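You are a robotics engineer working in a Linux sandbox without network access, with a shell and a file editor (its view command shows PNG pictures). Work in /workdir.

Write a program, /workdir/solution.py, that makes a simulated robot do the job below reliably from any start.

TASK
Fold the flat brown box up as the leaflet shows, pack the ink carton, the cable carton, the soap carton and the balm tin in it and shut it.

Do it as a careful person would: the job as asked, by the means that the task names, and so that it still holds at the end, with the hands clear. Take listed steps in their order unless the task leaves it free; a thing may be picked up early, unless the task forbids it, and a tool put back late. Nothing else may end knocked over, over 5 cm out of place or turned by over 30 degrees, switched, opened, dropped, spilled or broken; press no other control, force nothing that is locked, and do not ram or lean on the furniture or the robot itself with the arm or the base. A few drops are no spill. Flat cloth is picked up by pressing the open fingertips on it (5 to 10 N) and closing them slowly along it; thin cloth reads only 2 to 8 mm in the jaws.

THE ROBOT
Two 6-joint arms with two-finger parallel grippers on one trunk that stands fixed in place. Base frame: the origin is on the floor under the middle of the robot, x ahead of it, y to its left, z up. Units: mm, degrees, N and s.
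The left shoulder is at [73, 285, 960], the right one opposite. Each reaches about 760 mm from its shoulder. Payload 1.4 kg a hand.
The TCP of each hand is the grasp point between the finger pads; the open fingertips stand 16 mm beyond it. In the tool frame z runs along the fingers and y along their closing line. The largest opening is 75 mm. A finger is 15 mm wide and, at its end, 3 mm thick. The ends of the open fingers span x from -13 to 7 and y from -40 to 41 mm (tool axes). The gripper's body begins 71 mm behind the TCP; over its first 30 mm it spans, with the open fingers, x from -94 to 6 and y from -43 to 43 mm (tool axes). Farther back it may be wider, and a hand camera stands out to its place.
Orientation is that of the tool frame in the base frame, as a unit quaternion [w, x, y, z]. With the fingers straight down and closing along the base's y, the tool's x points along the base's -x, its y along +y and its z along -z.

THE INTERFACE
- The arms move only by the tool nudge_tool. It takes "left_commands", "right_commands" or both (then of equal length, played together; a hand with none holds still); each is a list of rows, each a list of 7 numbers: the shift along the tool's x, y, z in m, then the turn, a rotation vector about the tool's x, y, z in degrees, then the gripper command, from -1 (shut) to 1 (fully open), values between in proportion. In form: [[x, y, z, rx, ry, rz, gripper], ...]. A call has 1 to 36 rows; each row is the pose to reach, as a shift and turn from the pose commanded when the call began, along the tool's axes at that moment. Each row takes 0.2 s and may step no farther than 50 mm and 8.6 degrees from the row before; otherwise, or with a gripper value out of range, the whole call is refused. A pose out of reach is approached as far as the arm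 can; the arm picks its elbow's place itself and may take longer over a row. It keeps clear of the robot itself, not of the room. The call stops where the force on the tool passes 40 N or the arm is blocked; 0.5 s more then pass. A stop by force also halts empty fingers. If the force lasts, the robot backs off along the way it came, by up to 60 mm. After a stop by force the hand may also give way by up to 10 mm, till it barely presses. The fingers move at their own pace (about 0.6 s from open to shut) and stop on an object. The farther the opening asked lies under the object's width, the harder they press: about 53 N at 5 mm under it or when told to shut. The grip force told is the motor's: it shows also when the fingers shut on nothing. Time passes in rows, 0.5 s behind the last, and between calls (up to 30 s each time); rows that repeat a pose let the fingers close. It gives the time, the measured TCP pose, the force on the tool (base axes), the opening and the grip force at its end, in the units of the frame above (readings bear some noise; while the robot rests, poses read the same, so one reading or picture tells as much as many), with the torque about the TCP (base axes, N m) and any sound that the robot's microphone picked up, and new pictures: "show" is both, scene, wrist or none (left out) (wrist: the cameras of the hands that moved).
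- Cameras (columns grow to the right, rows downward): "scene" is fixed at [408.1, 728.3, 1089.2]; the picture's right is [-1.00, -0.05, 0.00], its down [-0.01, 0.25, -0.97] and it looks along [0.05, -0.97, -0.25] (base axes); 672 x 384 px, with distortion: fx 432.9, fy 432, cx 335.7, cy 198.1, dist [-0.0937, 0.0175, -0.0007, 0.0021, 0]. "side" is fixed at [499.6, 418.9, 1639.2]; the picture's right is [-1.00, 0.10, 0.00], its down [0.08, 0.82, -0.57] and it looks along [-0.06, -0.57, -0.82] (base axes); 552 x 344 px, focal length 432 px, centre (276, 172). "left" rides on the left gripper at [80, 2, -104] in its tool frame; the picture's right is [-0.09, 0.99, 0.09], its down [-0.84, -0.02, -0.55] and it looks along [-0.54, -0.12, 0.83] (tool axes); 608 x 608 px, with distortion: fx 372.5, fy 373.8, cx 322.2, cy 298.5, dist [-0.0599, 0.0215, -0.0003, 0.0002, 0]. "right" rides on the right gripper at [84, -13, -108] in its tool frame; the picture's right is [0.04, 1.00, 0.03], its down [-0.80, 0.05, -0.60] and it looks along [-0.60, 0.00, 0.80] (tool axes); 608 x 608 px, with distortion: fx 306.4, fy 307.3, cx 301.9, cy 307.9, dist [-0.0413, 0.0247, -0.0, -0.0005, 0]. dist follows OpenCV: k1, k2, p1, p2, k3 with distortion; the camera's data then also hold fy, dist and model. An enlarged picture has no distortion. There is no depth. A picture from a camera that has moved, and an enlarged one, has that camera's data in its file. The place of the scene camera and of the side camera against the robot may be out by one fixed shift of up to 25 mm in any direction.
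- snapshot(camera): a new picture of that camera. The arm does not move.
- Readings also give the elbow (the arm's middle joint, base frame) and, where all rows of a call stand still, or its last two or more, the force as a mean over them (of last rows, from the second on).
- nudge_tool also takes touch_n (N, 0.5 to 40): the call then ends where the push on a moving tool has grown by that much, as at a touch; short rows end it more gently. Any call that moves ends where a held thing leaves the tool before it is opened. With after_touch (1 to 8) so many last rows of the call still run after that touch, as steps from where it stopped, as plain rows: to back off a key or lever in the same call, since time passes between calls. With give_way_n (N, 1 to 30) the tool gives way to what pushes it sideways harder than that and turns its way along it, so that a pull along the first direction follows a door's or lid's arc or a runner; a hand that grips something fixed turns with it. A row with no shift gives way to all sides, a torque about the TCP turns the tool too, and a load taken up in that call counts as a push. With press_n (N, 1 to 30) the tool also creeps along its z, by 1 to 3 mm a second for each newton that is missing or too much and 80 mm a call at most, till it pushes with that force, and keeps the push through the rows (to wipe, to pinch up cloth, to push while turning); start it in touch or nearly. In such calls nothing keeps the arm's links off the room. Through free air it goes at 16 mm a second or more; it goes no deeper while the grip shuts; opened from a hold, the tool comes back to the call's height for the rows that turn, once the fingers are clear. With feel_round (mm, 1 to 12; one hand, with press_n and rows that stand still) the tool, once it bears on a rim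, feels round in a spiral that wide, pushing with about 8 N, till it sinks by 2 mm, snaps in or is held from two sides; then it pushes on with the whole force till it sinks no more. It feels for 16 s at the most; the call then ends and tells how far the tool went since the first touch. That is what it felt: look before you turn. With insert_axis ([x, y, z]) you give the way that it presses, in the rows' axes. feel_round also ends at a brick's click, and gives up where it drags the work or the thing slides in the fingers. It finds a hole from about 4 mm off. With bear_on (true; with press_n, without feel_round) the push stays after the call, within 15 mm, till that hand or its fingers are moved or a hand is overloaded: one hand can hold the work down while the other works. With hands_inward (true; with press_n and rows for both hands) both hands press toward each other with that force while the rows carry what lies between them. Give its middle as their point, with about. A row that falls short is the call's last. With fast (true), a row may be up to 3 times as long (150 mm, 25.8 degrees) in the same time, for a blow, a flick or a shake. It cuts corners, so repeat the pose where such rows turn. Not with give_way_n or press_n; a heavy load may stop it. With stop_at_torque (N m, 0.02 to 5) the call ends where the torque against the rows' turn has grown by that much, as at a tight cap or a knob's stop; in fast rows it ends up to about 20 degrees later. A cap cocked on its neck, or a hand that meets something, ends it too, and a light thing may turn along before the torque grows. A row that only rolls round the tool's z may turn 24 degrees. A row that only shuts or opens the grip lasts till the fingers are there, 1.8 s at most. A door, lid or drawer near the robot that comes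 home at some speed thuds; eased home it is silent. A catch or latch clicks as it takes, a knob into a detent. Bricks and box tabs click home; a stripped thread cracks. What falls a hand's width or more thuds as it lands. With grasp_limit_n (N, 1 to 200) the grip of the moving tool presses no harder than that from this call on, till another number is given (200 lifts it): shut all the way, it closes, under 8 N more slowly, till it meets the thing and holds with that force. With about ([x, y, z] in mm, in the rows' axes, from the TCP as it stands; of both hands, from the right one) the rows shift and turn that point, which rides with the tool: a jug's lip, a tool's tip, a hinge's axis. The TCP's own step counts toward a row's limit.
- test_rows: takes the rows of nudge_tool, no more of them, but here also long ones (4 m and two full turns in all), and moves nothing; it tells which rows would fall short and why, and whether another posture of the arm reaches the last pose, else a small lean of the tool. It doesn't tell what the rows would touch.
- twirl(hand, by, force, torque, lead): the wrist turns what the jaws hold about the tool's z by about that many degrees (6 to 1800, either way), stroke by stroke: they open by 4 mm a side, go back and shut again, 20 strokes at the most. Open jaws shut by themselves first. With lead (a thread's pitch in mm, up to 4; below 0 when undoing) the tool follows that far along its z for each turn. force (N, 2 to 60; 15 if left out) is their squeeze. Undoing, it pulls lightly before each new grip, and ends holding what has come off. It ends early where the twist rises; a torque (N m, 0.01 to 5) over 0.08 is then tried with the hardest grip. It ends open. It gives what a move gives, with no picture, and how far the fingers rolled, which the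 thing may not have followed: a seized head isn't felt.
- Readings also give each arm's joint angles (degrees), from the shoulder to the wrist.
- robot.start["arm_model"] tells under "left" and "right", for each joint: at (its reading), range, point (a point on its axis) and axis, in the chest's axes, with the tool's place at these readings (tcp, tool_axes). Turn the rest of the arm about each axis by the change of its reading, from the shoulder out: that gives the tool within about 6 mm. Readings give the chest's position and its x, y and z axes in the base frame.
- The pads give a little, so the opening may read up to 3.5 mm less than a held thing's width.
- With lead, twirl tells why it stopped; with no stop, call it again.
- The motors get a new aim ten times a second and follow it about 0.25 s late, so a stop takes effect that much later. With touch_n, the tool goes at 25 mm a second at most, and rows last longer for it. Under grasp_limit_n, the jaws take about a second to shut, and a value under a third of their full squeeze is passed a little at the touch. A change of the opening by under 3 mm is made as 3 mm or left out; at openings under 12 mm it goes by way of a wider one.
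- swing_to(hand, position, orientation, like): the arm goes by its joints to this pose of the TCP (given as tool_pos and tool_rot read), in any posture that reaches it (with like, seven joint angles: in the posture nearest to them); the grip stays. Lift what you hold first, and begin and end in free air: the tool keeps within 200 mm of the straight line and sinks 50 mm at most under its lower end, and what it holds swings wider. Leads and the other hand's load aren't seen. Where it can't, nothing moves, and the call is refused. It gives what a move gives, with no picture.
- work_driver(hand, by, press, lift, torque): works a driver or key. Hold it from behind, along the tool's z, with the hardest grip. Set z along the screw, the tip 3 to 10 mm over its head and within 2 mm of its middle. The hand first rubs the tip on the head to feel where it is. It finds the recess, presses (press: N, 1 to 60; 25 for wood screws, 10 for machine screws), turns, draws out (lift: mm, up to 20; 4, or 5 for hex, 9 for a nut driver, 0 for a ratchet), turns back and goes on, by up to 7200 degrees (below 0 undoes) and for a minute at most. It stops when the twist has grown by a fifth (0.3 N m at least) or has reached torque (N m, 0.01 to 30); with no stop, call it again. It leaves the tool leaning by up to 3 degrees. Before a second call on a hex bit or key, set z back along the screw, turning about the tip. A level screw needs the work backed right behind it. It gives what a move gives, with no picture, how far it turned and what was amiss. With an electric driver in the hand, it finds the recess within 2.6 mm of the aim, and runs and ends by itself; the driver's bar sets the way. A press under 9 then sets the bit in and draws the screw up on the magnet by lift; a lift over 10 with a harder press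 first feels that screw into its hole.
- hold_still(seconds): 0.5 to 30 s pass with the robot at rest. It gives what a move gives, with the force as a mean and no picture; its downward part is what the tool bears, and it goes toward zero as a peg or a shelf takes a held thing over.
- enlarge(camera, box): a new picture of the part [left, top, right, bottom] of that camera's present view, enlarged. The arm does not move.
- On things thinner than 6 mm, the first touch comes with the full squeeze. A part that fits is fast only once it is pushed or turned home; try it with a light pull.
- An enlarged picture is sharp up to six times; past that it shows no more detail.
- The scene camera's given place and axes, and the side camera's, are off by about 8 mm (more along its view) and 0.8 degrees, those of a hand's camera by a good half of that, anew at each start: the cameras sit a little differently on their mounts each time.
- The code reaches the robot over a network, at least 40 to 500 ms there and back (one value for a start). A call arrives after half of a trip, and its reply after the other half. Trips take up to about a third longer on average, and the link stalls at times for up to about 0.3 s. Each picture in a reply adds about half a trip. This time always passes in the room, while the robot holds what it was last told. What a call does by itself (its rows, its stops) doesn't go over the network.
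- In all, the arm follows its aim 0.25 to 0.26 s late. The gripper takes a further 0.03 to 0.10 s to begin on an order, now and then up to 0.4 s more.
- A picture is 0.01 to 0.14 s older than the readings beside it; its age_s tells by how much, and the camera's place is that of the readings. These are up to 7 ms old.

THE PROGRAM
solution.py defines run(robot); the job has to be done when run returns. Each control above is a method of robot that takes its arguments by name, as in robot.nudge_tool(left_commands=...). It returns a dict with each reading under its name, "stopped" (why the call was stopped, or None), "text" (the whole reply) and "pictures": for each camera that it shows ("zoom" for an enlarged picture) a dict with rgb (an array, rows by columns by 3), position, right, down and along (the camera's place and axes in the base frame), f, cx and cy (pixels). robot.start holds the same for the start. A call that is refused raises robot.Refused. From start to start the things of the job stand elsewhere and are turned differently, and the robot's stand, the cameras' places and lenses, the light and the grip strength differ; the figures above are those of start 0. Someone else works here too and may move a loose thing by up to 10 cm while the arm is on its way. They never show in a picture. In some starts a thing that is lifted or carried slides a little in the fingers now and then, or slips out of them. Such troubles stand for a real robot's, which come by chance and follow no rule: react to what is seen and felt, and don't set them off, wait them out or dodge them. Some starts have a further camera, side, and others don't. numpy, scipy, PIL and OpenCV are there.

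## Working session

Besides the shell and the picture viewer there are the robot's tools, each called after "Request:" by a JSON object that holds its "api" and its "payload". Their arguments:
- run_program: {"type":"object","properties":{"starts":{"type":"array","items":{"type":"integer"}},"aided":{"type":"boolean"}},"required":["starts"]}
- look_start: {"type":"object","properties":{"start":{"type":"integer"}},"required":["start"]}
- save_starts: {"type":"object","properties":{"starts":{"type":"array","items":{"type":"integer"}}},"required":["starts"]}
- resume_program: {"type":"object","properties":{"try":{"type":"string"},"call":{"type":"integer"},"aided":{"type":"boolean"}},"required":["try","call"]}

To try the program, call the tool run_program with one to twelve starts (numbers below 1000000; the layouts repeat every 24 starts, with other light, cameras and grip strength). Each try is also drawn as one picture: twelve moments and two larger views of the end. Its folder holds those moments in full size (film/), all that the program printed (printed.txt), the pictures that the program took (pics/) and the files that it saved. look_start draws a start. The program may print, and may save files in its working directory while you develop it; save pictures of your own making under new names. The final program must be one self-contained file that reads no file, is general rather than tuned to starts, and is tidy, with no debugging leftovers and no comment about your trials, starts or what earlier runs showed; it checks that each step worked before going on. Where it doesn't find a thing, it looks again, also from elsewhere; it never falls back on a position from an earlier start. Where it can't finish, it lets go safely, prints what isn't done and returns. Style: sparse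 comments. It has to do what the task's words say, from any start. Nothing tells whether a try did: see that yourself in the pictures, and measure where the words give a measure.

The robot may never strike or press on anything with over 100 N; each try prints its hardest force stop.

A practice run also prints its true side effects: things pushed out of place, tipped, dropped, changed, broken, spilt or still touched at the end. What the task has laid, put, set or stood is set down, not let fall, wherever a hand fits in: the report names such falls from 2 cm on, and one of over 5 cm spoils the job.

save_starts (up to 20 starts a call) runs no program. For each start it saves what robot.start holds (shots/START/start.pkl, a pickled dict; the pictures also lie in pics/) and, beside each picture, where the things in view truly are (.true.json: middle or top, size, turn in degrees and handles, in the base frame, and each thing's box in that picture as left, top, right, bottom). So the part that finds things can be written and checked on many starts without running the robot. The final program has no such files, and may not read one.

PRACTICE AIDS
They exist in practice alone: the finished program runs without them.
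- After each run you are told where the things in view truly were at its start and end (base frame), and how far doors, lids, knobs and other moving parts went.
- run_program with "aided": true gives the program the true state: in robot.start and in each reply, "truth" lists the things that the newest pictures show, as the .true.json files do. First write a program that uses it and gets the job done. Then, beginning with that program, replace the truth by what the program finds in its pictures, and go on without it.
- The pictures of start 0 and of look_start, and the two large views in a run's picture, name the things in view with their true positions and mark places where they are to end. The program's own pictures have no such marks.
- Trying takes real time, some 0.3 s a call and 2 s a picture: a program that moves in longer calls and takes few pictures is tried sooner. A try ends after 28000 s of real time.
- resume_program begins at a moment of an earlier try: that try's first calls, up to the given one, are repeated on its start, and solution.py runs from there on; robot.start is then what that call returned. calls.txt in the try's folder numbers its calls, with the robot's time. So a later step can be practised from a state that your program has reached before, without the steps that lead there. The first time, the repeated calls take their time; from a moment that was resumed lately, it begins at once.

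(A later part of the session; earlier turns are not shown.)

```bash
cd /workdir && cat src/e_pack.py
```

```text
# ---------------------------------------------------------------- moving the goods

SQUEEZE = 10


def wire(parts):
    """Points along the lines between the corners of each part."""
    t = np.linspace(0, 1, 8)[:, None]
    return np.vstack([a + t * (b - a) for part in parts for a, b in itertools.combinations(part, 2)])


@functools.cache
def hand_wire(gap):
    return wire(hand_parts(Pose((0, 0, 0), np.eye(3), gap)))


def bearing(arm, p):
    return atan(p[1] + 300 * arm.side, p[0] - 60)


class Grasp:
    """A way to take a good across its width: spin from the arm's outward line, fingers tipped and rolled."""

    def __init__(self, arm, tilt, roll, room):
        self.arm, self.tilt, self.roll, self.room = arm, tilt, roll, room

    def spins(self, good):
        spins = np.arange(-90, 91, 30) if good.round else wrap(good.yaw + vec(-90, 90) - bearing(self.arm, good.p))
        return spins[abs(spins) < 125]

    def pose(self, good, spin):
        heading = turn(Z * (bearing(self.arm, good.p) + spin))
        tip = vec(6 * sin(self.tilt), 0, 3 + 4 * abs(sin(self.tilt)) + 17 * abs(sin(self.roll)))
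        return Pose(good.p + heading @ tip, heading @ turn(X * self.roll) @ turn(-Y * self.tilt) @ aim(-Z, Y),
                    min(OPEN, good.width + self.room))

    def strain(self, pose, rise):
        margin = min(self.arm.margin(pose), self.arm.margin(pose.but(rise * Z)),
                     self.arm.margin(pose.but(-80 * pose.R[:, 2])))
        return np.inf if margin < 3 else 4 * max(0, 12 - margin)


class Packer(Folder):
    def rest(self, arm):
        return Pose((270, -340 * arm.side, 930), aim(-Z, Y), 40)

    def heights(self, without):
        """How high things stand in each cell of the table."""
        table = self.table
        heights = 70.0 * table.taken
        for good in self.goods.values():
            if good.name != without:
                heights = np.maximum(heights, table.fill(good.outline()) * (good.p[2] - self.box.p[2] + GOOD_HEIGHT))
        edges = self.box.place(EDGE, OWNER)
        np.maximum.at(heights, table.index(edges), edges[:, 2] - self.box.p[2])
        return cv2.dilate(heights, disc(7)) + self.box.p[2]

    def fits(self, pose, heights):
        points = pose.p + hand_wire(round(pose.gap)) @ pose.R.T
        room = np.where((pose.p - points) @ pose.R[:, 2] < 77, -3, 10)
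        return (points[:, 2] - room > heights[self.table.index(points)]).all()

    def grasps(self, good):
        """The ways to take a good, the easiest first."""
        heights, found = self.heights(good.name), []
        for how in itertools.product(self.body.arms, (20, 10, 30, 40, 0, -10), (0, -8, 8, -15, 15), (22, 12)):
            grasp = Grasp(*how)
            for spin in grasp.spins(good):
                pose = grasp.pose(good, spin)
                cost = grasp.strain(pose, 35) + abs(grasp.tilt - 17) + 3 * abs(grasp.roll) + abs(spin) / 8 + 2 * (22 - grasp.room)
                if cost < np.inf and self.fits(pose, heights):
                    found.append((cost + good.p[1] * grasp.arm.side / 20, grasp, spin))
        return sorted(found, key=lambda option: option[0])

    def reach(self, arm, pose):
        """Brings one hand to `pose` from above and the other out of its way."""
        other = self.other(arm)
        self.rise(*self.body.arms)
        self.body.travel({arm: self.above(arm, pose), other: self.rest(other)})
        self.move({arm: pose}, rest=1)

    def spot(self, name, views, z, around, radius):
        low, high = np.min(around, axis=0) - radius, np.max(around, axis=0) + radius
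        good = Plan(views, z + GOOD_HEIGHT, (low[0], high[0]), (low[1], high[1])).find(name, self.table)
        if good:
            self.goods[name] = good
        return good

    def search(self, name, *around):
        """Looks for a good that is not where it was."""
        views = []
        for lookouts in (LOOKOUTS[:2], [FAR_LOOKOUT, LOOKOUTS[3]], [LOOKOUTS[2], LOOKOUTS[1], OVERVIEW]):
            views += self.look_from(lookouts)
            if self.spot(name, views, self.box.p[2], around, 200):
                self.goods[name].checked = True
                return
        raise Failed(f"the {name} was not found")

    def rakes(self, good, arm, angle, heights):
        """A cost and a pose with the fingertips behind the good, or failing that on it, for moving it towards `angle`."""
        way, outward = vec(cos(angle), sin(angle), 0), bearing(arm, good.p)
        back = ((good.p - good.outline()) @ way).max()
        spins = sorted(wrap(angle - outward + vec(0, 90, 180, 270)), key=abs)[:3]
        for cost, offset in ((0, 8 * Z - (back + 12) * way), (60, 12 * Z - (back + 4) * way), (300, GOOD_HEIGHT * Z)):
            for spin, pitch in itertools.product(spins, range(0, 57, 4)):
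                R = turn(Z * outward) @ turn(-Y * pitch) @ turn(Z * spin) @ aim(-Z, Y)
                pose = Pose(good.p + offset, R, 22 * (abs(R[:, 1] @ way) < 0.3))
                if min(arm.margin(pose.but(shift)) for shift in (0, 30 * Z, 50 * way)) > 1.5 and self.fits(pose, heights):
                    return [(cost, pose)]
        return []

    def pull(self, good):
        """Rakes a good that cannot be gripped to a freer place nearer a shoulder."""
        heights, options = self.heights(good.name), []
        clutter = heights - self.box.p[2] + 3 * self.table.fill(*self.box.outlines())
        for arm, angle in itertools.product(self.body.arms, range(0, 360, 15)):
            for (cost, start), length in itertools.product(self.rakes(good, arm, angle, heights), (50, 85, 120)):
                shift = length * vec(cos(angle), sin(angle), 0)
                end = Good(good.name, good.p + shift, good.yaw, good.scale * 1.3)
                way = self.table.fill(*[good.outline() + t * shift for t in (0.3, 0.6)], end.outline())
                if arm.margin(start.but(shift)) > 2 and self.table.inset(end.p) > 30 and self.fits(start.but(shift), heights):
                    far = abs(norm(end.p[:2] - (60, -300 * arm.side)) - 400)
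                    options.append((cost + (way * clutter).sum() / 8 + far, arm, start, shift))
        if not options:
            raise Failed(f"the {good.name} is out of reach")
        _, arm, start, shift = min(options, key=lambda option: option[0])
        self.reach(arm, start.but(30 * Z))
        self.move({arm: [start.but(push=-3 * Z), start.but(shift, push=2 * unit(shift) - 3 * Z)]}, 50)
        self.move({arm: [arm.now, arm.now.but(30 * Z)]})
        self.search(good.name, good.p)

    def route(self, good, places):
        """The easiest grasp with which a good can be set down at one of the (cost, good) places."""
        best = (np.inf, None)
        for cost, grasp, spin in self.grasps(good):
            for extra, place in places:
                if cost + extra >= best[0]:
                    break
                for end in grasp.spins(place) if not place.round else [wrap(place.yaw - 90 - bearing(grasp.arm, place.p), 180)]:
                    total = cost + extra + grasp.strain(grasp.pose(place, end), 65) + max(0, abs(end) - 60) * 3
                    if total < best[0]:
                        best = total, (grasp, spin, place, end)
        return best[1]

    def carry(self, good, grasp, spin, place, end):
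        """Carries the gripped good low over the table, round the raised lid and just over the walls."""
        arm, box, path = grasp.arm, self.box, []
        x, y, _ = (good.p - box.p) @ box.R
        corner = (good.p + place.p) / 2
        if box["back"] > 20 and y > 70:
            corner = box.p + box.R @ (np.copysign(max(abs(x), 215), x), 10, 0)
        crowded = cv2.dilate(self.table.taken, disc(90))
        for k, p in enumerate([*np.linspace(good.p, corner, 7)[:-1], *np.linspace(corner, place.p, 7)]):
            x, y, _ = abs((p - box.p) @ box.R)
            high = crowded[self.table.index(p)] or box.state[6:].max() > 20 and x < 200 and y < 170
            p[2] = box.p[2] + (66 if high else 32)
            path.append(grasp.pose(Good(good.name, p, 0), spin + k / 12 * (end - spin)).but(gap=0))
        self.move({arm: path}, 120, carrying=True)
        if arm.gap < good.width - 10:
            raise Missed(f"the {good.name} slipped")
        self.move({arm: grasp.pose(place, end).but(gap=0)}, 60, carrying=True)

    def shift(self, name, places):
        """One try at taking a good to one of `places`."""
        good = self.goods[name]
        route = self.route(good, places)
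        if not route:
            return self.pull(good)
        grasp, spin, place, end = route
        arm, pose = grasp.arm, grasp.pose(good, spin)
        self.reach(arm, pose.but(-80 * pose.R[:, 2], gap=OPEN))
        seen = good
        for height in (28, 0):
            new = self.spot(name, self.body.look(arm), good.p[2], [good.p], 120)
            if new and norm(new.p - good.p) < 15 and abs(good.turned(new)) < 12:
                seen = new
            elif new and new.clear:
                return
            elif not good.checked:
                return self.search(name, good.p)
            self.goods[name] = seen
            pose = grasp.pose(seen, spin + good.turned(seen) + bearing(arm, good.p) - bearing(arm, seen.p))
            if min(arm.margin(pose), arm.margin(pose.but(32 * Z))) < 1:
                return
            self.move({arm: pose.but(height * Z, gap=OPEN) if height else [pose.but(22 * Z), pose.but(push=-2 * Z)]}, 80)
        try:
            self.pinch(arm, SQUEEZE, good.width - 10, good.width + 10)
            self.carry(seen, grasp, spin, place, end)
        except Missed:
            if abs(arm.gap - good.width) < 10:
                self.hop({arm: pose.but(gap=0)}, 66)
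            self.move({arm: arm.goal.but(gap=pose.gap)}, rest=1)
            self.move({arm: arm.goal.but(30 * Z)}, grasp_limit_n=200)
            return self.search(name, good.p, arm.now.p)
        self.move({arm: arm.goal.but(gap=arm.gap + 10)}, 200, rest=1)
        self.move({arm: [arm.goal.but(50 * Z), arm.goal.but(50 * Z - 40 * arm.goal.R[:, 2], gap=OPEN)]}, 100, rest=1,
                  grasp_limit_n=200)
        if not self.spot(name, self.body.look(arm), place.p[2], [place.p], 120):
            self.search(name, good.p, place.p)

    def spaces(self, good, zone):
        """Free places for a good outside `zone`, and after them places where the other hand can take it on."""
        table, found = self.table, []
        things = np.uint8(self.heights(good.name) > self.box.p[2] + 8)
        free, outside = (cv2.distanceTransform(1 - mask, cv2.DIST_L2, 3) * CELL for mask in (things, zone))
        for p in grid((280, 520), (-420, 560), self.box.p[2], 20).reshape(-1, 3):
            place = Good(good.name, p, 90, good.scale)
            points = np.vstack([wire([place.outline()[::1 + 2 * good.round]]), p + (0, 35, 0), p - (0, 35, 0)])
            room, gap = free[table.index(points)].min(), outside[table.index(place.outline())].min()
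            if room > 14 and table.inset(place.outline()).min() > 2:
                cost = norm(p - good.p) / 10 + abs(p[0] - 380) / 8 + max(0, 40 - room) + max(0, 50 - table.inset(p))
                if gap > 8:
                    found.append((cost + max(0, 25 - gap), place))
                elif abs(p[1]) < 50 and abs(good.p[1]) > 70:
                    found.append((cost + 200, Good(good.name, p + CARD * Z, 90, good.scale)))
        return sorted(found, key=lambda option: option[0])

    def in_the_way(self, target):
        """Where the blank will slide and the hands will work, and the goods that lie there."""
        swept = [outline for t in np.linspace(0, 1, 25) for outline in self.box.towards(target, t).outlines()]
        hands = target.p + block((-178, 178), (-200, 215), [0])[[0, 1, 3, 2]] @ target.R.T
        zone = cv2.dilate(self.table.fill(*swept), disc(30)) | self.table.fill(hands)
        return zone, [good for good in self.goods.values() if (self.table.fill(good.outline()) & zone).any()]

    def clear_for(self, target):
        for _ in range(16):
            zone, goods = self.in_the_way(target)
            if not goods:
                return
            good = max(goods, key=lambda good: good.p[1] - good.p[0])
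            with self.recovering():
                self.shift(good.name, self.spaces(good, zone))
        raise Failed("the goods could not be cleared away from the box")

    def packed(self, name):
        x, y, _ = ((self.goods[name].outline() - self.box.p) @ self.box.R).T
        return abs(x).max() < 83 and y.min() > -52 and y.max() < 67

    def pack(self):
        """Two stacks, clear of where the lid's wings and flap come down."""
        side = 1 if self.goods["cable carton"].p[1] < self.goods["ink carton"].p[1] else -1
        for name, x, level in (("cable carton", 38, 0), ("ink carton", -38, 0), ("soap carton", -38, 1), ("balm tin", 38, 1)):
            for _ in range(7):
                p = self.box.p + self.box.R @ (x * side, 5, CARD + level * GOOD_HEIGHT)
                with self.recovering():
                    self.shift(name, [(0, Good(name, p, self.box.state[5], self.goods[name].scale))])
                    self.locate()
                if self.packed(name):
                    break
            else:
                raise Failed(f"the {name} could not be packed")


# ---------------------------------------------------------------- the job

class Job(Packer):
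    def awkward(self, box):
        """How badly the flat blank lies for folding: out of reach, against things, or a prised edge at the table's edge."""
        x, y, _, _, _, yaw = box.state[:6]
        cost = 2 * max(0, 391 - x) + max(0, x - 408) / 2 + max(0, abs(y) - 24) / 3 + 3 * max(0, abs(wrap(yaw + 90)) - 2)
        cost += 2 * max(0, 12 - abs(self.table.inset(box.p + 146.5 * box.R[:, 0]) - 5))
        return cost + cv2.dilate(self.table.taken, disc(24))[self.table.index(box.place(EDGE, OWNER))].sum()

    def workplace(self):
        spots = grid((384, 440), (-52, 53), self.box.p[2], 4)
        costs = np.array([[self.awkward(Box((*p, 0, 0, -90))) + norm(p - self.box.p) / 50 for p in row] for row in spots])
        return Box((*spots.reshape(-1, 3)[cv2.blur(costs, (5, 5)).argmin()], 0, 0, -90))

    def find_goods(self, views):
        for name in GOODS:
            around = [self.goods[name].p] if name in self.goods else [(300, -360, 0), (600, 420, 0)]
            if not self.spot(name, views, self.box.p[2], around, 200):
                self.search(name, *around)

    def take_stock(self):
        views = self.survey()
        self.table = Table(views, self.box)
        self.find_goods(views)
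        self.table.forget(self.box.outlines() + [good.outline() for good in self.goods.values()])
        self.place = self.workplace()

    def lay_out(self):
        for count in range(16):
            self.clear_for(self.place)
            if self.awkward(self.box) < self.awkward(self.place) + 3 + count and norm(self.box.p - self.place.p) < 12:
                self.find_goods(self.survey())
                if not self.in_the_way(self.place)[1]:
                    return
            else:
                with self.recovering():
                    self.drag(self.place)
        raise Failed("the flat box could not be laid straight")

    def make_room(self):
        self.find_goods(self.look_from(LOOKOUTS[:2]))
        self.clear_for(self.place)

    def at_workplace(self, step, *details):
        if norm(self.box.p - self.place.p) > 20 or abs(wrap(self.box.state[5] - self.place.state[5])) > 6:
            if self.box["side", 1] > 60:
                self.straighten(self.body.right, self.place)
            else:
                self.drag(self.place)
        step(*details)

    def make_tray(self):
        left, right = self.body.arms
        self.loose = [("side", -1), ("side", 1), "front", "top"]
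        sides = [(self.fold_side, arm) for arm in (right, left)]
        ears = [(self.fold_ear, arm, end) for end in (-1, 1) for arm in (left, right)]
        for step in sides + ears + [(self.tip_forward, right), (self.raise_front, right), (self.roll_front, right)]:
            self.attempt(self.at_workplace, *step, remedy=self.make_room)
        self.locate()

    def open_lid(self):
        left, right = self.body.arms
        normal, offset = self.table.edges[0]
        self.loose = ["back", "lid"]
        if self.box["back"] < 28:
            self.hold(left, np.clip(offset / normal[0] + 80, 345, 365))
            self.raise_lid(right)
            self.let_go(left)
            self.locate(*self.loose)
        if self.box["back"] < 28:
            raise Missed("the back wall does not stay up")

    def fold_wings(self):
        """Leaves both wings square to the lid, and the lid upright in the left hand."""
        left, right = self.body.arms
        self.hold(left, 370)
        self.stand_lid(right)
        self.let_go(left)
        if self.box["wing", 1] < 85:
            self.take_wing(left)
            for arm in (left, right):
                if self.box["wing", arm.side] < 50:
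                    self.twist_wing(arm)
            self.leave_wing(right)
            self.hem(right, 0)
            self.move({right: [self.astride(self.box, right, x, y, OPEN) for x, y in ((66, -10), (92, -15), (150, -15))]}, 80)
            self.take_wing(right)
            self.leave_wing(left)
        self.hem(left, HEM)
        self.leave_wing(right)

    def close_lid(self):
        left, right = self.body.arms
        if self.box["back"] + self.box["lid"] < 140:
            self.fold_wings()
            self.fold_flap(right)
            self.lower_lid(left)
        else:
            self.hop({right: self.on_ridge(right, 52, 58)}, 170)
        self.shut(right)
        self.locate(*self.loose)
        if self.box["back"] + self.box["lid"] < 175:
            raise Missed("the lid does not stay shut")


def run(robot):
    job = Job(Body(robot))
    steps = [("finding the things", job.take_stock), ("laying the flat box out", job.lay_out),
             ("folding the tray", job.make_tray), ("raising the back wall", lambda: job.attempt(job.open_lid)),
             ("packing", job.pack), ("shutting the lid", lambda: job.attempt(job.close_lid))]
    try:
        while steps:
            steps[0][1]()
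            del steps[0]
    except (Failed, robot.Refused) as trouble:
        print(f"Stopped: {trouble}. Not done: {', '.join(name for name, _ in steps)}.")
    with contextlib.suppress(Failed, robot.Refused):
        if steps:
            job.retreat()
        job.body.travel({arm: job.rest(arm) for arm in job.body.arms})
```

```bash
cd /workdir && cat src/d_fold.py
```

```text
# ---------------------------------------------------------------- folding

ACROSS = aim(-Z, -X)
TABLE_GUESS = 740
FLEX = 6.0
REST = 0.57
HEM = 13
# Fingertip x, distance from the middle, z, then heading, pitch and lean of the hand.
LOOKOUTS = [(410, 280, 930, 0, 0, 0), (300, 300, 950, 0, -10, 0), (290, 165, 910, 130, -35, -40),
            (280, 195, 950, 35, 0, 0), (330, 190, 870, -40, -30, 40), (430, 110, 870, -30, 0, 15),
            (340, 150, 880, 30, -10, 10), (420, 160, 860, 120, 20, 10)]
FAR_LOOKOUT = (480, 270, 930, 0, 35, 0)
OVERVIEW = (330, 190, 900, -40, -30, 40)


def hand(side, heading=0, lean=0, pitch=0):
    """Fingers down and closing across the box; then the camera turned, and the top tipped, to the arm's side and the front."""
    return turn((pitch, lean * side, 0)) @ turn(Z * heading * side) @ ACROSS


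class Flap:
    """Poses for working a panel with the outer finger of an open hand."""

    def __init__(self, box, arm, crease, out, width, R, lift):
        self.box, self.arm, self.crease, self.out, self.width, self.R = box, arm, vec(*crease, 0), out, width, R
        self.lift, self.level = lift, 0

    def finger(self, x, z, inward=0, up=0, lean=8, gap=50):
        return self.box.at(self.crease + x * self.out + (z + self.level) * Z, turn(np.cross(Z, self.out) * lean) @ self.R,
                           gap, up * Z - inward * self.out, self.R.T @ self.out * gap / 2 - X * np.clip(40 * self.R[2, 0], -5, 5))

    def at_edge(self, a, along, lower=0, lean=8):
        return self.finger(self.width * cos(a), self.width * sin(a) - lower,
                           self.lift * (along * cos(a) + sin(a)), self.lift * (cos(a) - along * sin(a)), lean)

    def on_face(self, a, effort=1.2, inset=12):
        r, force = self.width - inset, effort * self.lift
        return self.finger(r * cos(a) + 1.5 * sin(a), r * sin(a) + 1.5 * (1 - cos(a)), force * sin(a), force * cos(a), 25)


class Folder:
    def __init__(self, body):
        self.body, self.move, self.other = body, body.move, body.other
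        self.box, self.table, self.goods, self.rounds, self.loose = None, None, {}, [], []

    def above(self, arm, pose):
        """A pose over `pose` from which the arm can travel."""
        rise, home = max(0, 900 - pose.p[2]), unit((60, -300 * arm.side, pose.p[2]) - pose.p)
        return max((pose.but(rise * Z + back * home, push=(0, 0, 0)) for back in (0, 30, 60, 90, -40)),
                   key=lambda over: min(arm.margin(over), 5))

    def rise(self, *arms):
        low = {arm: self.above(arm, arm.goal) for arm in arms if arm.goal.p[2] < 855}
        if low:
            self.move(low)

    def look_from(self, lookouts, shift=0):
        views = []
        self.rise(*self.body.arms)
        for x, y, z, heading, pitch, lean in lookouts:
            self.body.travel({arm: Pose(vec(x, -y * arm.side, z) + shift, turn(Z * heading * arm.side) @ turn(-Y * pitch) @
                                        turn(X * lean * arm.side) @ aim(-Z, Y)) for arm in self.body.arms}, rest=1)
            views += self.body.look(*self.body.arms)
        return views

    def survey(self):
        """Finds the blank and calibrates both arms on it."""
        views, earlier = self.look_from(LOOKOUTS), self.rounds
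        if self.box:
            guesses = [self.box]
        else:
            for arm in self.body.arms:
                balance(arm, [view for view in views if view.arm is arm], TABLE_GUESS)
            best, *others = guess_box(views, Box((0, 0, TABLE_GUESS)), range(-180, 180, 3))
            guesses = best, next(box for box in others if box.R[:, 0] @ best.R[:, 0] < 0)
        fits = max((sight_blank(views, guess, (45, 28, 14, 7, 3)) for guess in guesses),
                   key=lambda fits: sum(fit.found.sum() for _, fit in fits))
        for radii in ((25, 12, 6, 3), (8, 4, 3), None):
            if len(fits) < 3:
                raise Failed("the flat box was not found")
            self.rounds = earlier + [[Sighting(*fit) for fit in fits]]
            self.box = calibrate(self.body.arms, self.rounds)
            for view in views:
                view.locate()
            fits = radii and sight_blank(views, self.box, radii)
        return views

    def locate(self, *creases):
        """Looks where the box lies now and how its panels stand; those of `creases` may be far from what is expected."""
        def fit(box):
            spread = Box((25, 25, 0, 0, 0, 10, *np.where(box.state[6:] == 0, 1, 8)))
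            box = fit_box(views, box, spread, (30, 14, 7, 3))
            for name in creases * 2:
                box, spread[name] = scan_crease(views, box, name), 8
            return fit_box(views, box, spread, (10, 5, 3))

        views = self.look_from([OVERVIEW], np.clip(self.box.p - (400, 0, 0), (-30, -60, 0), (40, 60, 0)))
        shapes = [self.box] + [self.box.folded(back=42, lid=min(37, self.box["lid"]))] * int(self.box["back"] > 60)
        box = max(map(fit, shapes), key=lambda box: box.support)
        for more in ([], LOOKOUTS[:2]):
            if box.support < 0.65:
                views += self.look_from(more)
                guesses = [guess_box(views, shape, shape.state[5] + np.arange(-48, 49, 4))[0] for shape in shapes]
                box = max(box, *map(fit, guesses), key=lambda box: box.support)
        if box.support < 0.45:
            raise Failed("the box was not found again")
        box.state[6:] *= abs(box.state[6:]) > 5
        self.box = box
        return views

    def retreat(self):
        """Stops pushing, lets go, draws the fingers back and lifts both hands."""
        arms = self.body.arms
        self.move({arm: arm.now for arm in arms}, 80)
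        self.move({arm: arm.goal.but(gap=min(OPEN, arm.gap + 20 * (arm.gap > 1))) for arm in arms}, rest=1)
        clear = {arm: arm.goal.but(-45 * arm.goal.R[:, 2]) for arm in arms}
        self.move({arm: clear[arm] if arm.margin(clear[arm]) > 2 else arm.goal for arm in arms}, 80, grasp_limit_n=200)
        self.rise(*arms)

    @contextlib.contextmanager
    def recovering(self):
        try:
            yield
        except Missed:
            self.retreat()
            self.locate(*self.loose)

    def attempt(self, step, *details, remedy=lambda: None):
        for count in range(4):
            with self.recovering() if count < 3 else contextlib.nullcontext():
                if count:
                    remedy()
                return step(*details)

    def hop(self, goals, height=75, **options):
        """Up, over and down to each goal."""
        paths = {}
        for arm, goal in goals.items():
            a, b = (pose.but(Z * max(0, self.box.p[2] + height - pose.p[2]), push=(0, 0, 0)) for pose in (arm.goal, goal))
            paths[arm] = [a, a.towards(b, 0.5).but(R=arm.between(a, b, 0.5).R), b, goal]
        self.move(paths, **options)

    def touch(self, arm, pose):
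        """Sets the hand down on what lies at about `pose`; gives how much higher it was met."""
        for depth in (6, 10, 14):
            self.move({arm: pose.but(-depth * Z)}, 30)
            if arm.load[2] < -5:
                break
        return arm.now.p[2] - arm.load[2] / FLEX - pose.p[2]

    def pin(self, arm, x, y, R, force=22):
        pose = self.box.at((x * arm.side, y, CARD), R)
        self.hop({arm: pose.but(9 * Z)})
        self.move({arm: [pose, pose.but(push=-force * Z)]}, 40)

    def aside(self, arm):
        return self.box.at((190 * arm.side, 0, 90), turn(Y * 15 * arm.side) @ ACROSS)

    def drag(self, target):
        """Slides the blank towards `target` under the fingertips of both hands, set wide apart so that it turns with them."""
        box, table, swing = self.box, self.table, wrap(target.state[5] - self.box.state[5])
        part = 1 / np.ceil(abs(swing) / 45 + 1e-6)
        steps = [box.towards(target, t) for t in np.linspace(0, part, 5)]
        card = cv2.erode(closed(table.fill(*box.outlines()), 8), disc(26))
        paths = {}
        for arm in self.body.arms:
            R, options = turn(X * 20 * arm.side) @ aim(-Z, Y), []
            wish = box.towards(target, part / 2)
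            wish = wish.R.T @ (vec(420, wish.p[1] - 135 * arm.side, wish.p[2]) - wish.p)
            for spot in grid((-130, 131), (-160, 271), CARD, 10).reshape(-1, 3):
                points = np.array([step.p + step.R @ spot for step in steps])
                if card[table.index(points[0])] and table.inset(points).min() > 10:
                    options.append((norm(spot - wish), points))
            if not options:
                raise Failed("the flat box cannot be slid")
            points = min(options, key=lambda option: option[0])[1]
            R = max((arm.stretch(Pose(p, R), 80).R for p in points), key=lambda R: R[2, 2])
            pulls = [np.zeros(3)] + [3 * (b - a) / (norm(b - a) + 0.5) for a, b in zip(points, points[1:])]
            paths[arm] = [Pose(p - Z, R, 0, pull - 5 * Z) for p, pull in zip(points, pulls)]
        self.rise(*paths)
        self.body.travel({arm: path[0].but(50 * Z, push=(0, 0, 0)) for arm, path in paths.items()})
        self.move({arm: path[0].but(8 * Z, push=(0, 0, 0)) for arm, path in paths.items()})
        self.move(paths, 60)
        self.move({arm: [arm.now, arm.now.but(50 * Z)] for arm in paths})
        self.box = steps[-1]
        self.locate()

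    def prise(self, flap):
        """Lifts a flat panel by friction on its edge, till it stays off the table; the other hand is holding the card."""
        arm, holder, width = flap.arm, self.other(flap.arm), flap.width
        flap.level = max(-4, self.touch(arm, flap.finger(width + 8, 0)))
        braced = holder.goal.but(push=holder.goal.push + 1.8 * flap.lift * self.box.R @ flap.out)
        for down, along in ((9, 3.6), (12, 4), (15, 4.4)):
            self.move({arm: [flap.finger(width + 7, 0, 0, -6), flap.finger(width, 0, 4, -7), flap.finger(width, 0, 5, -down),
                             flap.finger(width, 0, along * flap.lift, -down)], holder: braced}, 40)
            self.move({arm: [flap.at_edge(a, along) for a in (10, 20, 35)]}, 60, rest=5)
            if norm(arm.astray) < 25:
                break
            self.move({arm: [flap.finger(width + 9, 25), flap.finger(width + 9, 8)]}, 60)
        else:
            raise Missed("the finger slipped off the card's edge")
        self.move({arm: [flap.at_edge(28, 0).but(push=(0, 0, 0)), flap.finger(width + 10, 0.3 * width)]}, 80)

    def raise_up(self, flap):
        """Pushes a prised panel up till the finger lies against its face."""
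        arm, width = flap.arm, flap.width
        low = max(2, 0.22 * width - 10)
        self.move({arm: flap.finger(width + 10, low, lean=10)}, 80)
        self.move({arm: [flap.finger(0.97 * width, low, 2.7 * flap.lift, lean=12), flap.at_edge(30, 2.1, 8, 16),
                         flap.at_edge(45, 1.2, 8, 22), flap.on_face(65)]}, 60, ease=False)

    def fold_side(self, arm):
        s = arm.side
        flap = Flap(self.box, arm, (96.5 * s, 0), X * s, 50, ACROSS, 3.3)
        self.hop({arm: flap.finger(flap.width + 9, 10)})
        self.pin(self.other(arm), 25, 0, hand(-s, lean=22))
        if self.box["side", s] < 10:
            self.prise(flap)
        self.raise_up(flap)
        self.move({arm: [flap.on_face(a) for a in np.linspace(85, 165, 4)]}, 60, rest=15)
        self.move({arm: [flap.on_face(110, 0), flap.on_face(80, 0), flap.on_face(60, 0, 0)]}, 80)
        self.box["side", s], self.box["ear", s, -1], self.box["ear", s, 1] = 88, -33, -33
        self.locate(("side", s))
        if self.box["side", s] < 80:
            raise Missed("a side does not stay up")

    def on_ear(self, arm, end, angle, gap=0.0, z=30, box=None, spin=0):
        s = arm.side
        out = vec(-s * sin(angle), end * cos(angle), 0)
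        R = np.c_[-out, np.cross(Z, out), -Z] @ turn(-Y * 8) @ turn(Z * spin)
        return (box or self.box).at(vec(96.5 * s, 63.3 * end, z) + (44 if spin else 26) * out, R, gap)

    def pinch(self, arm, force, least=1, most=5):
        """Shuts the jaws on card of about the expected thickness."""
        if not least < self.body.grip(arm, force) < most:
            raise Missed("the jaws did not get the card")

    def ear_range(self, arm, end, **how):
        """The least and the greatest angle from square on to which the wrist can turn an ear."""
        angles = [a for a in range(90, 159, 2) if a == 120 or
                  min(arm.margin(self.on_ear(arm, end, a, z=z, **how)) for z in (30, 75)) > 1.2]
        return angles[0], angles[-1]

    def twist_ear(self, arm, end, start, **how):
        pose = functools.partial(self.on_ear, arm, end, **how)
        low, top = self.ear_range(arm, end, **how)
        self.pinch(arm, 25)
        self.move({arm: [pose(a) for a in np.linspace(start, top, 9)]}, rest=15)
        self.move({arm: [pose(a) for a in np.linspace(top, low, 5)]})
        self.move({arm: [pose(low, 25), pose(low, 25, 70)]}, 80, grasp_limit_n=200)
        self.box["ear", arm.side, end] = REST * top

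    def fold_ear(self, arm, end):
        """One finger sweeps the ear in from where it is splayed; then the jaws turn it well past square, in two grips if need be."""
        s, pose = arm.side, functools.partial(self.on_ear, arm, end)
        self.pin(self.other(arm), *((42, -28, hand(-s, 0, 27, 12)) if end > 0 else (25, 0, hand(-s, 10, 20, -12))), 15)
        if self.box["ear", s, end] < 60:
            outside = pose(35).p + self.box.R @ (31 * s, -15 * end, 6)
            start = next((a for a in range(35, 55, 2) if arm.margin(pose(a).but(p=outside)) > 1.5), 55)
            self.hop({arm: pose(start, OPEN).but(p=outside)})
            if arm.astray[2] > 6:
                raise Missed("a finger came down on the card's edge")
            self.move({arm: [pose(start, 32).but(self.box.R @ (11 * s, -4 * end, 6)), pose(start, 8)]}, 60)
            self.twist_ear(arm, end, start)
        if self.box["ear", s, end] < 88:
            start = max(96, self.ear_range(arm, end, spin=180)[0])
            self.hop({arm: pose(start, 45, spin=180)})
            self.twist_ear(arm, end, start, spin=180)
        self.hop({arm: self.aside(arm)})
        self.locate()

    def tip_forward(self, arm):
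        """Tips the tray forward by a back ear, so that the table folds the front wall up."""
        def pose(tip, down=0):
            return self.on_ear(arm, 1, 88, 0, 25, self.box.tipped(tip)).but(push=-down * Z)

        self.hop({arm: pose(0).but(gap=40), self.other(arm): self.aside(self.other(arm))})
        self.pinch(arm, 50)
        most = max(tip for tip in range(50, 69, 3) if tip == 50 or arm.margin(pose(tip)) > 4)
        self.move({arm: [pose(tip, 4) for tip in np.linspace(0, most, 5)]}, 60, rest=10)
        self.move({arm: [pose(tip) for tip in np.linspace(most, 0, 5)]}, 60)
        self.move({arm: [pose(0).but(gap=25), pose(0).but(50 * Z, gap=25)]}, 80, grasp_limit_n=200)
        self.box["front"] = 28
        self.locate("front")
        if self.box["front"] < 17:
            raise Missed("the front wall does not stay off the table")

    def raise_front(self, arm):
        s = arm.side
        flap = Flap(self.box, arm, (54 * s, -66.5), -Y, 104.4, hand(s, 90, 20), 2.4)
        _, y, z = self.box.spot("inner", 0, -174)
        entries = [flap.finger(-y - 58, z - 18, lean=lean) for lean in (20, 15, 10, 5)]
        self.hop({arm: max(entries, key=lambda pose: min(arm.margin(pose), 5))}, 130)
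        self.pin(self.other(arm), 45, 33, hand(-s, 70, 22), 26)
        self.move({arm: [flap.finger(-y - 73, z - 18, 3.5, lean=22), flap.at_edge(50, 1.2, 14, 25), flap.on_face(65)]}, 60, ease=False)
        over = [flap.finger(2 - 38 * sin(a), 52 + 38 * cos(a), max(1, 4.5 * cos(a)), -6 * sin(a), 25) for a in (25, 50, 80, 110)]
        self.move({arm: [flap.on_face(90), *over]}, 60, rest=10)
        self.move({arm: [flap.finger(-25, 70, lean=20), flap.finger(15, 85), flap.finger(50, 112)]}, 80)
        self.box = self.box.folded(front=48, top=54, inner=13)
        self.locate("front", "top")
        if self.box["front"] < 35 or self.box["top"] + self.box["inner"] < 45:
            raise Missed("the front wall did not bend over")

    def on_front(self, arm, y, z, pitch, gap, forward=0, down=0):
        """Jaws across the front wall, with the outer fingertip at y and z."""
        s = arm.side
        return self.box.at((54 * s, y, z), turn(X * pitch) @ hand(s, 90, 20), gap, (0, forward, -down), (4, s * gap / 2, 0))

    def roll_front(self, arm):
        """The outer finger stands the wall up, and the inner one rolls its other half down over the ears."""
        pose, wide = functools.partial(self.on_front, arm), 14 * (self.box["top"] + self.box["inner"] > 90)
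        if self.box["front"] < 80:
            self.hop({arm: pose(-163, 55, 22, 50 + wide)}, 115)
            self.pin(self.other(arm), 45, 30, hand(-arm.side, 65, 25, -3), 26)
            self.move({arm: [pose(-109, 48, 38, 50 + wide, 2.5, 1), pose(-78, 40, 42, 50 + wide, 3.5, 3),
                             pose(-69, 40, 35, 46 + wide, 3.5, 5), pose(-68, 40, 15, 43, 3, 6), pose(-68, 40, 0, 41, 3, 6),
                             pose(-70, 34, -7, 39, 2, 5), pose(-75, 27, -15, 35, 0, 2)]}, 60)
            self.move({arm: pose(-75, 27, -15, 16)}, 10, rest=3, grasp_limit_n=45)
        else:
            self.hop({arm: pose(-83, 22, 0, 40)})
        self.move({arm: pose(-68, 22, 0, 14)}, 40)
        self.box = self.box.folded(front=90, top=90, inner=90)
        self.lock_front(arm)

    def lock_front(self, arm):
        """Squeezes the wall while the other hand presses on it, so that the tabs drop into their slots."""
        pose, presser = functools.partial(self.on_front, arm), self.other(arm)
        top = self.box.at((45 * presser.side, -58, 54), hand(presser.side, 0, 22))
        self.move({presser: [presser.goal.but(4 * Z, push=(0, 0, 0)), self.box.at((62 * presser.side, 15, 68), hand(presser.side, 20, 30)),
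                             top.but(12 * Z)]})
        for force in (22, 28, 34):
            self.move({presser: [top, top.but(push=-force * Z)]}, 40)
            self.move({arm: pose(-63, 21, 0, 0)}, ease=False, rest=6, grasp_limit_n=50)
            self.move({arm: pose(-70, 22, 0, 15)}, rest=2)
            if self.body.clicks:
                break
        self.move({presser: top.but(push=-32 * Z)}, 40)
        self.move({arm: [pose(-83, 22, 0, 40), pose(-83, 75, 0, 40)]}, grasp_limit_n=200)
        self.move({presser: [top, top.but(25 * Z)]}, 60)
        if not self.body.clicks:
            raise Missed("the front wall's tabs did not click home")

    def straighten(self, arm, place):
        """Slides the tray back to `place` by a side."""
        def pose(gap, z=32):
            return self.box.at((96.5 * arm.side, 0, z), hand(arm.side, pitch=15), gap)

        self.hop({arm: pose(50)})
        self.pinch(arm, 40)
        self.box.state[[0, 1, 5]] = place.state[[0, 1, 5]]
        self.move({arm: pose(0)}, 60)
        self.move({arm: [pose(30), pose(30, 75)]}, 80, grasp_limit_n=200)
        self.locate()

    @staticmethod
    def handle(box, arm, gap=0.0, z=30):
        return box.at((55 * arm.side, -63.1, z), hand(arm.side, 90, 40), gap)

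    def hold(self, arm, x):
        """Takes the box by its front wall and sets it straight, `x` ahead of the robot."""
        self.hop({arm: self.handle(self.box, arm, 45)})
        self.pinch(arm, 40, 6, 13)
        self.box.state[[0, 1, 5]] = x, np.clip(self.box.p[1], -10, 20), -90
        self.move({arm: self.handle(self.box, arm)}, 60)

    def let_go(self, arm):
        self.move({arm: arm.goal.but(gap=40, push=(0, 0, 0))}, grasp_limit_n=200)
        self.hop({arm: self.handle(self.box, arm, 40, 75).but(150 * arm.side * self.box.R[:, 0])})

    def raise_lid(self, arm):
        s, holder = arm.side, self.other(arm)

        def under(box, force=2.2, out=0, depth=None):
            R, p = box.frames()["lid"]
            depth = 8 + 30 * max(R[2, 2], 0) if depth is None else depth
            return arm.stretch(Pose(p + R @ ((100 + out) * s, 185, -depth), self.box.R @ hand(s, 0, 52), 0, force * R[:, 2]))

        tipped = self.box.tipped(13)
        self.hop({arm: under(tipped, 0, 70, 0)})
        self.move({holder: self.handle(tipped, holder)}, 60)
        self.move({arm: [under(tipped, 0, 40, 25), under(tipped, 0)]}, 80)
        self.move({arm: under(self.box.folded(back=25)), holder: self.handle(self.box, holder).but(push=-8 * Z)}, 60)
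        self.move({arm: [under(self.box.folded(back=a, lid=b)) for a, b in ((45, 10), (60, 15))]}, 80)
        self.move({arm: [under(self.box.folded(back=a, lid=b), 2.2, -15) for a, b in ((75, 22), (90, 30))]}, 80, rest=15)
        self.move({arm: [under(self.box.folded(back=60, lid=15), 0), under(self.box.folded(back=50, lid=10), 0, 70)]}, 80)
        self.box = self.box.folded(back=44, lid=10)

    @staticmethod
    def on_wing(box, arm, angle, gap=0.0, back=0):
        s = arm.side
        return box.on_lid((s * (92 + 27 * cos(angle)), -27 * sin(angle), 72), turn(-Z * s * angle) @ hand(s, 90, 45),
                          gap, point=back * Z)

    def stand_lid(self, arm):
        """Pulls the lid upright by a wing, and keeps hold of it."""
        wing, upright = ("wing", arm.side), self.box.folded(back=68, lid=22)
        if self.box[wing] > 40:
            self.take_wing(arm)
            self.move({arm: self.on_wing(upright, arm, upright[wing])}, 60)
        else:
            _, y, z = self.box.spot("lid", 0, 224)
            upright[wing] = 4
            last = self.on_wing(upright, arm, 4, 8)
            first = last.but(upright.R @ (0, y - 96, z - 154), gap=OPEN)
            self.hop({arm: first.but(-60 * first.R[:, 2])}, 130)
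            self.move({arm: [first, first.towards(last, 0.6).but(gap=60), last]}, 80)
            self.pinch(arm, 50)
        self.box = upright

    def take_wing(self, arm):
        angle = self.box["wing", arm.side]
        self.hop({arm: self.on_wing(self.box, arm, angle, 50, 60)}, 200)
        self.move({arm: [self.on_wing(self.box, arm, angle, gap) for gap in (50, 8)]}, 80)
        self.pinch(arm, 50)

    def leave_wing(self, arm):
        self.move({arm: [self.on_wing(self.box, arm, self.box["wing", arm.side], 24, back) for back in (0, 55)]}, 80)

    @staticmethod
    def astride(box, arm, x=66, y=-3, gap=HEM, force=0):
        """Jaws round the lid, from its side."""
        return box.on_lid((x * arm.side, y, 64), hand(arm.side, 90, 68), gap, -X * force * arm.side)

    def twist_wing(self, arm):
        for angle, rest in ((112, 12), (62, 0)):
            angles = np.linspace(self.box["wing", arm.side], angle, 10)
            self.move({arm: [self.on_wing(self.box, arm, a) for a in angles]}, rest=rest)
            self.box["wing", arm.side] = angle

    def hem(self, arm, gap):
        """Slides the jaws over the lid and its half-folded wing, and closes them to `gap`."""
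        box, holder = self.box, self.other(arm)
        self.move({arm: [self.on_wing(box, arm, 25, 40, 75), self.astride(box, arm, 135, -5, 44)]})
        path = [self.astride(box, arm, *step) for step in ((108, -5, 44), (85, -5, 44, 4.5), (66, -5, 36, 3), (66, -4, 18))]
        self.move({arm: path, holder: [holder.goal.but(push=-pose.push) for pose in path]}, 50)
        self.move({arm: self.astride(box, arm, gap=gap)}, ease=False, rest=15)
        box["wing", arm.side] = 93

    def fold_flap(self, arm):
        """Turns the flap over till it rests half folded, while the other hand leans the lid back to make room."""
        holder, box = self.other(arm), self.box

        def leaning(angle):
            return box.folded(back=box["back"] - max(0, angle - 56) / 2)

        def pose(angle, gap=0.0, back=14):
            return leaning(angle).on_lid((40 * arm.side, 0, 122), turn(X * angle) @ hand(arm.side, 90, 20), gap, point=back * Z)

        def twist(first, last, **options):
            angles = np.linspace(first, last, 6)
            self.move({arm: map(pose, angles), holder: [self.astride(leaning(angle), holder) for angle in angles]}, **options)

        angle = max(8, box["flap"])
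        self.move({holder: self.astride(leaning(angle), holder)}, 80)
        self.hop({arm: pose(angle, 60, 60)}, 230)
        self.move({arm: [pose(angle, 60), pose(angle, 8)]}, 80)
        self.pinch(arm, 50)
        twist(angle, 102, rest=12)
        twist(102, 56)
        self.move({arm: [pose(56, 30), pose(56, 30, 60)]}, 80)
        self.box["flap"] = 56

    def on_ridge(self, arm, lid, flap, inward=0):
        """Open jaws astride the lid's front edge: one fingertip on the lid, the other on the flap."""
        box = self.box.folded(back=89, lid=lid, flap=flap)
        rear, front = box.spot("lid", 0, 208, 0), box.spot("flap", 0, 265, 0)
        _, y, z = rear - front
        return box.at((rear + front) / 2, turn(X * atan(z, y)) @ hand(arm.side, 90, 30), np.hypot(y, z),
                      (0, inward, -2.3 - inward / 6), 5 * X)

    def on_lid(self, arm, lid, down):
        spot = self.box.folded(back=90, lid=lid).spot("lid", 0, 205, 0)
        return self.box.at(spot, turn(-X * 6) @ hand(arm.side, 90, 30), 50, -down * Z, (5, -25 * arm.side, 0))

    def lower_lid(self, arm):
        """Leads the lid down by its hemmed wing, till the other hand can keep it there."""
        presser = self.other(arm)
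        ridge = self.on_ridge(presser, 47, 58)
        over = ridge.but(42 * Z, R=self.on_ridge(presser, 54, 58).R, push=(0, 0, 0))
        self.move({presser: over.but(self.box.R @ (120 * presser.side, 30, 40))})
        for back, lid in ((78, 28), (85, 38), (87, 52)):
            self.box = self.box.folded(back=back, lid=lid)
            self.move({arm: self.astride(self.box, arm)}, 60, ease=lid > 50)
        self.move({presser: over})
        self.move({presser: [ridge, self.on_ridge(presser, 50, 58)]}, 60)
        self.move({arm: [self.astride(self.box, arm, *step) for step in
                         ((66, -8, 26), (76, -14, 46), (92, -16, 58), (140, -16, 58))]}, 60, grasp_limit_n=200)

    def shut(self, arm):
        """Tucks the flap in, against a finger behind the box, and presses the lid home."""
        stop, inward = self.other(arm), self.box.R[:, 1]
        behind = self.box.at((0, 75, 36), hand(stop.side, 90, 45, -10), point=5 * X)
        self.move({arm: self.on_ridge(arm, 60, 64, 1), stop: behind.but(self.box.R @ (140 * stop.side, 25, 50))}, 80)
        self.move({stop: [behind.but(25 * inward), behind]}, 80)
        for force in (5.4, 6, 6.7, 7.5, 8.5):
            self.move({arm: self.on_ridge(arm, 63, 106, force), stop: behind.but(push=(0.5 - force) * inward)}, 40)
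            if (arm.astray - stop.astray) @ inward > 11:
                break
        self.move({arm: self.on_ridge(arm, 69, 106, force)}, 40, ease=False)
        self.move({arm: self.on_ridge(arm, 75, 106, force - 0.5)}, 40)
        self.move({arm: [self.on_ridge(arm, 76, 102, 1), self.on_lid(arm, 78, 3)], stop: behind}, 40)
        for force in (3, 7, 12):
            self.move({arm: self.on_lid(arm, 90, force)}, 40)
            if arm.astray[2] < 0:
                break
        self.move({arm: arm.goal, stop: behind.but(20 * inward)}, rest=20)
        self.move({arm: self.on_lid(arm, 90, 0).but(20 * Z)}, 40)
        self.box = self.box.folded(back=88, lid=92, flap=80)
```

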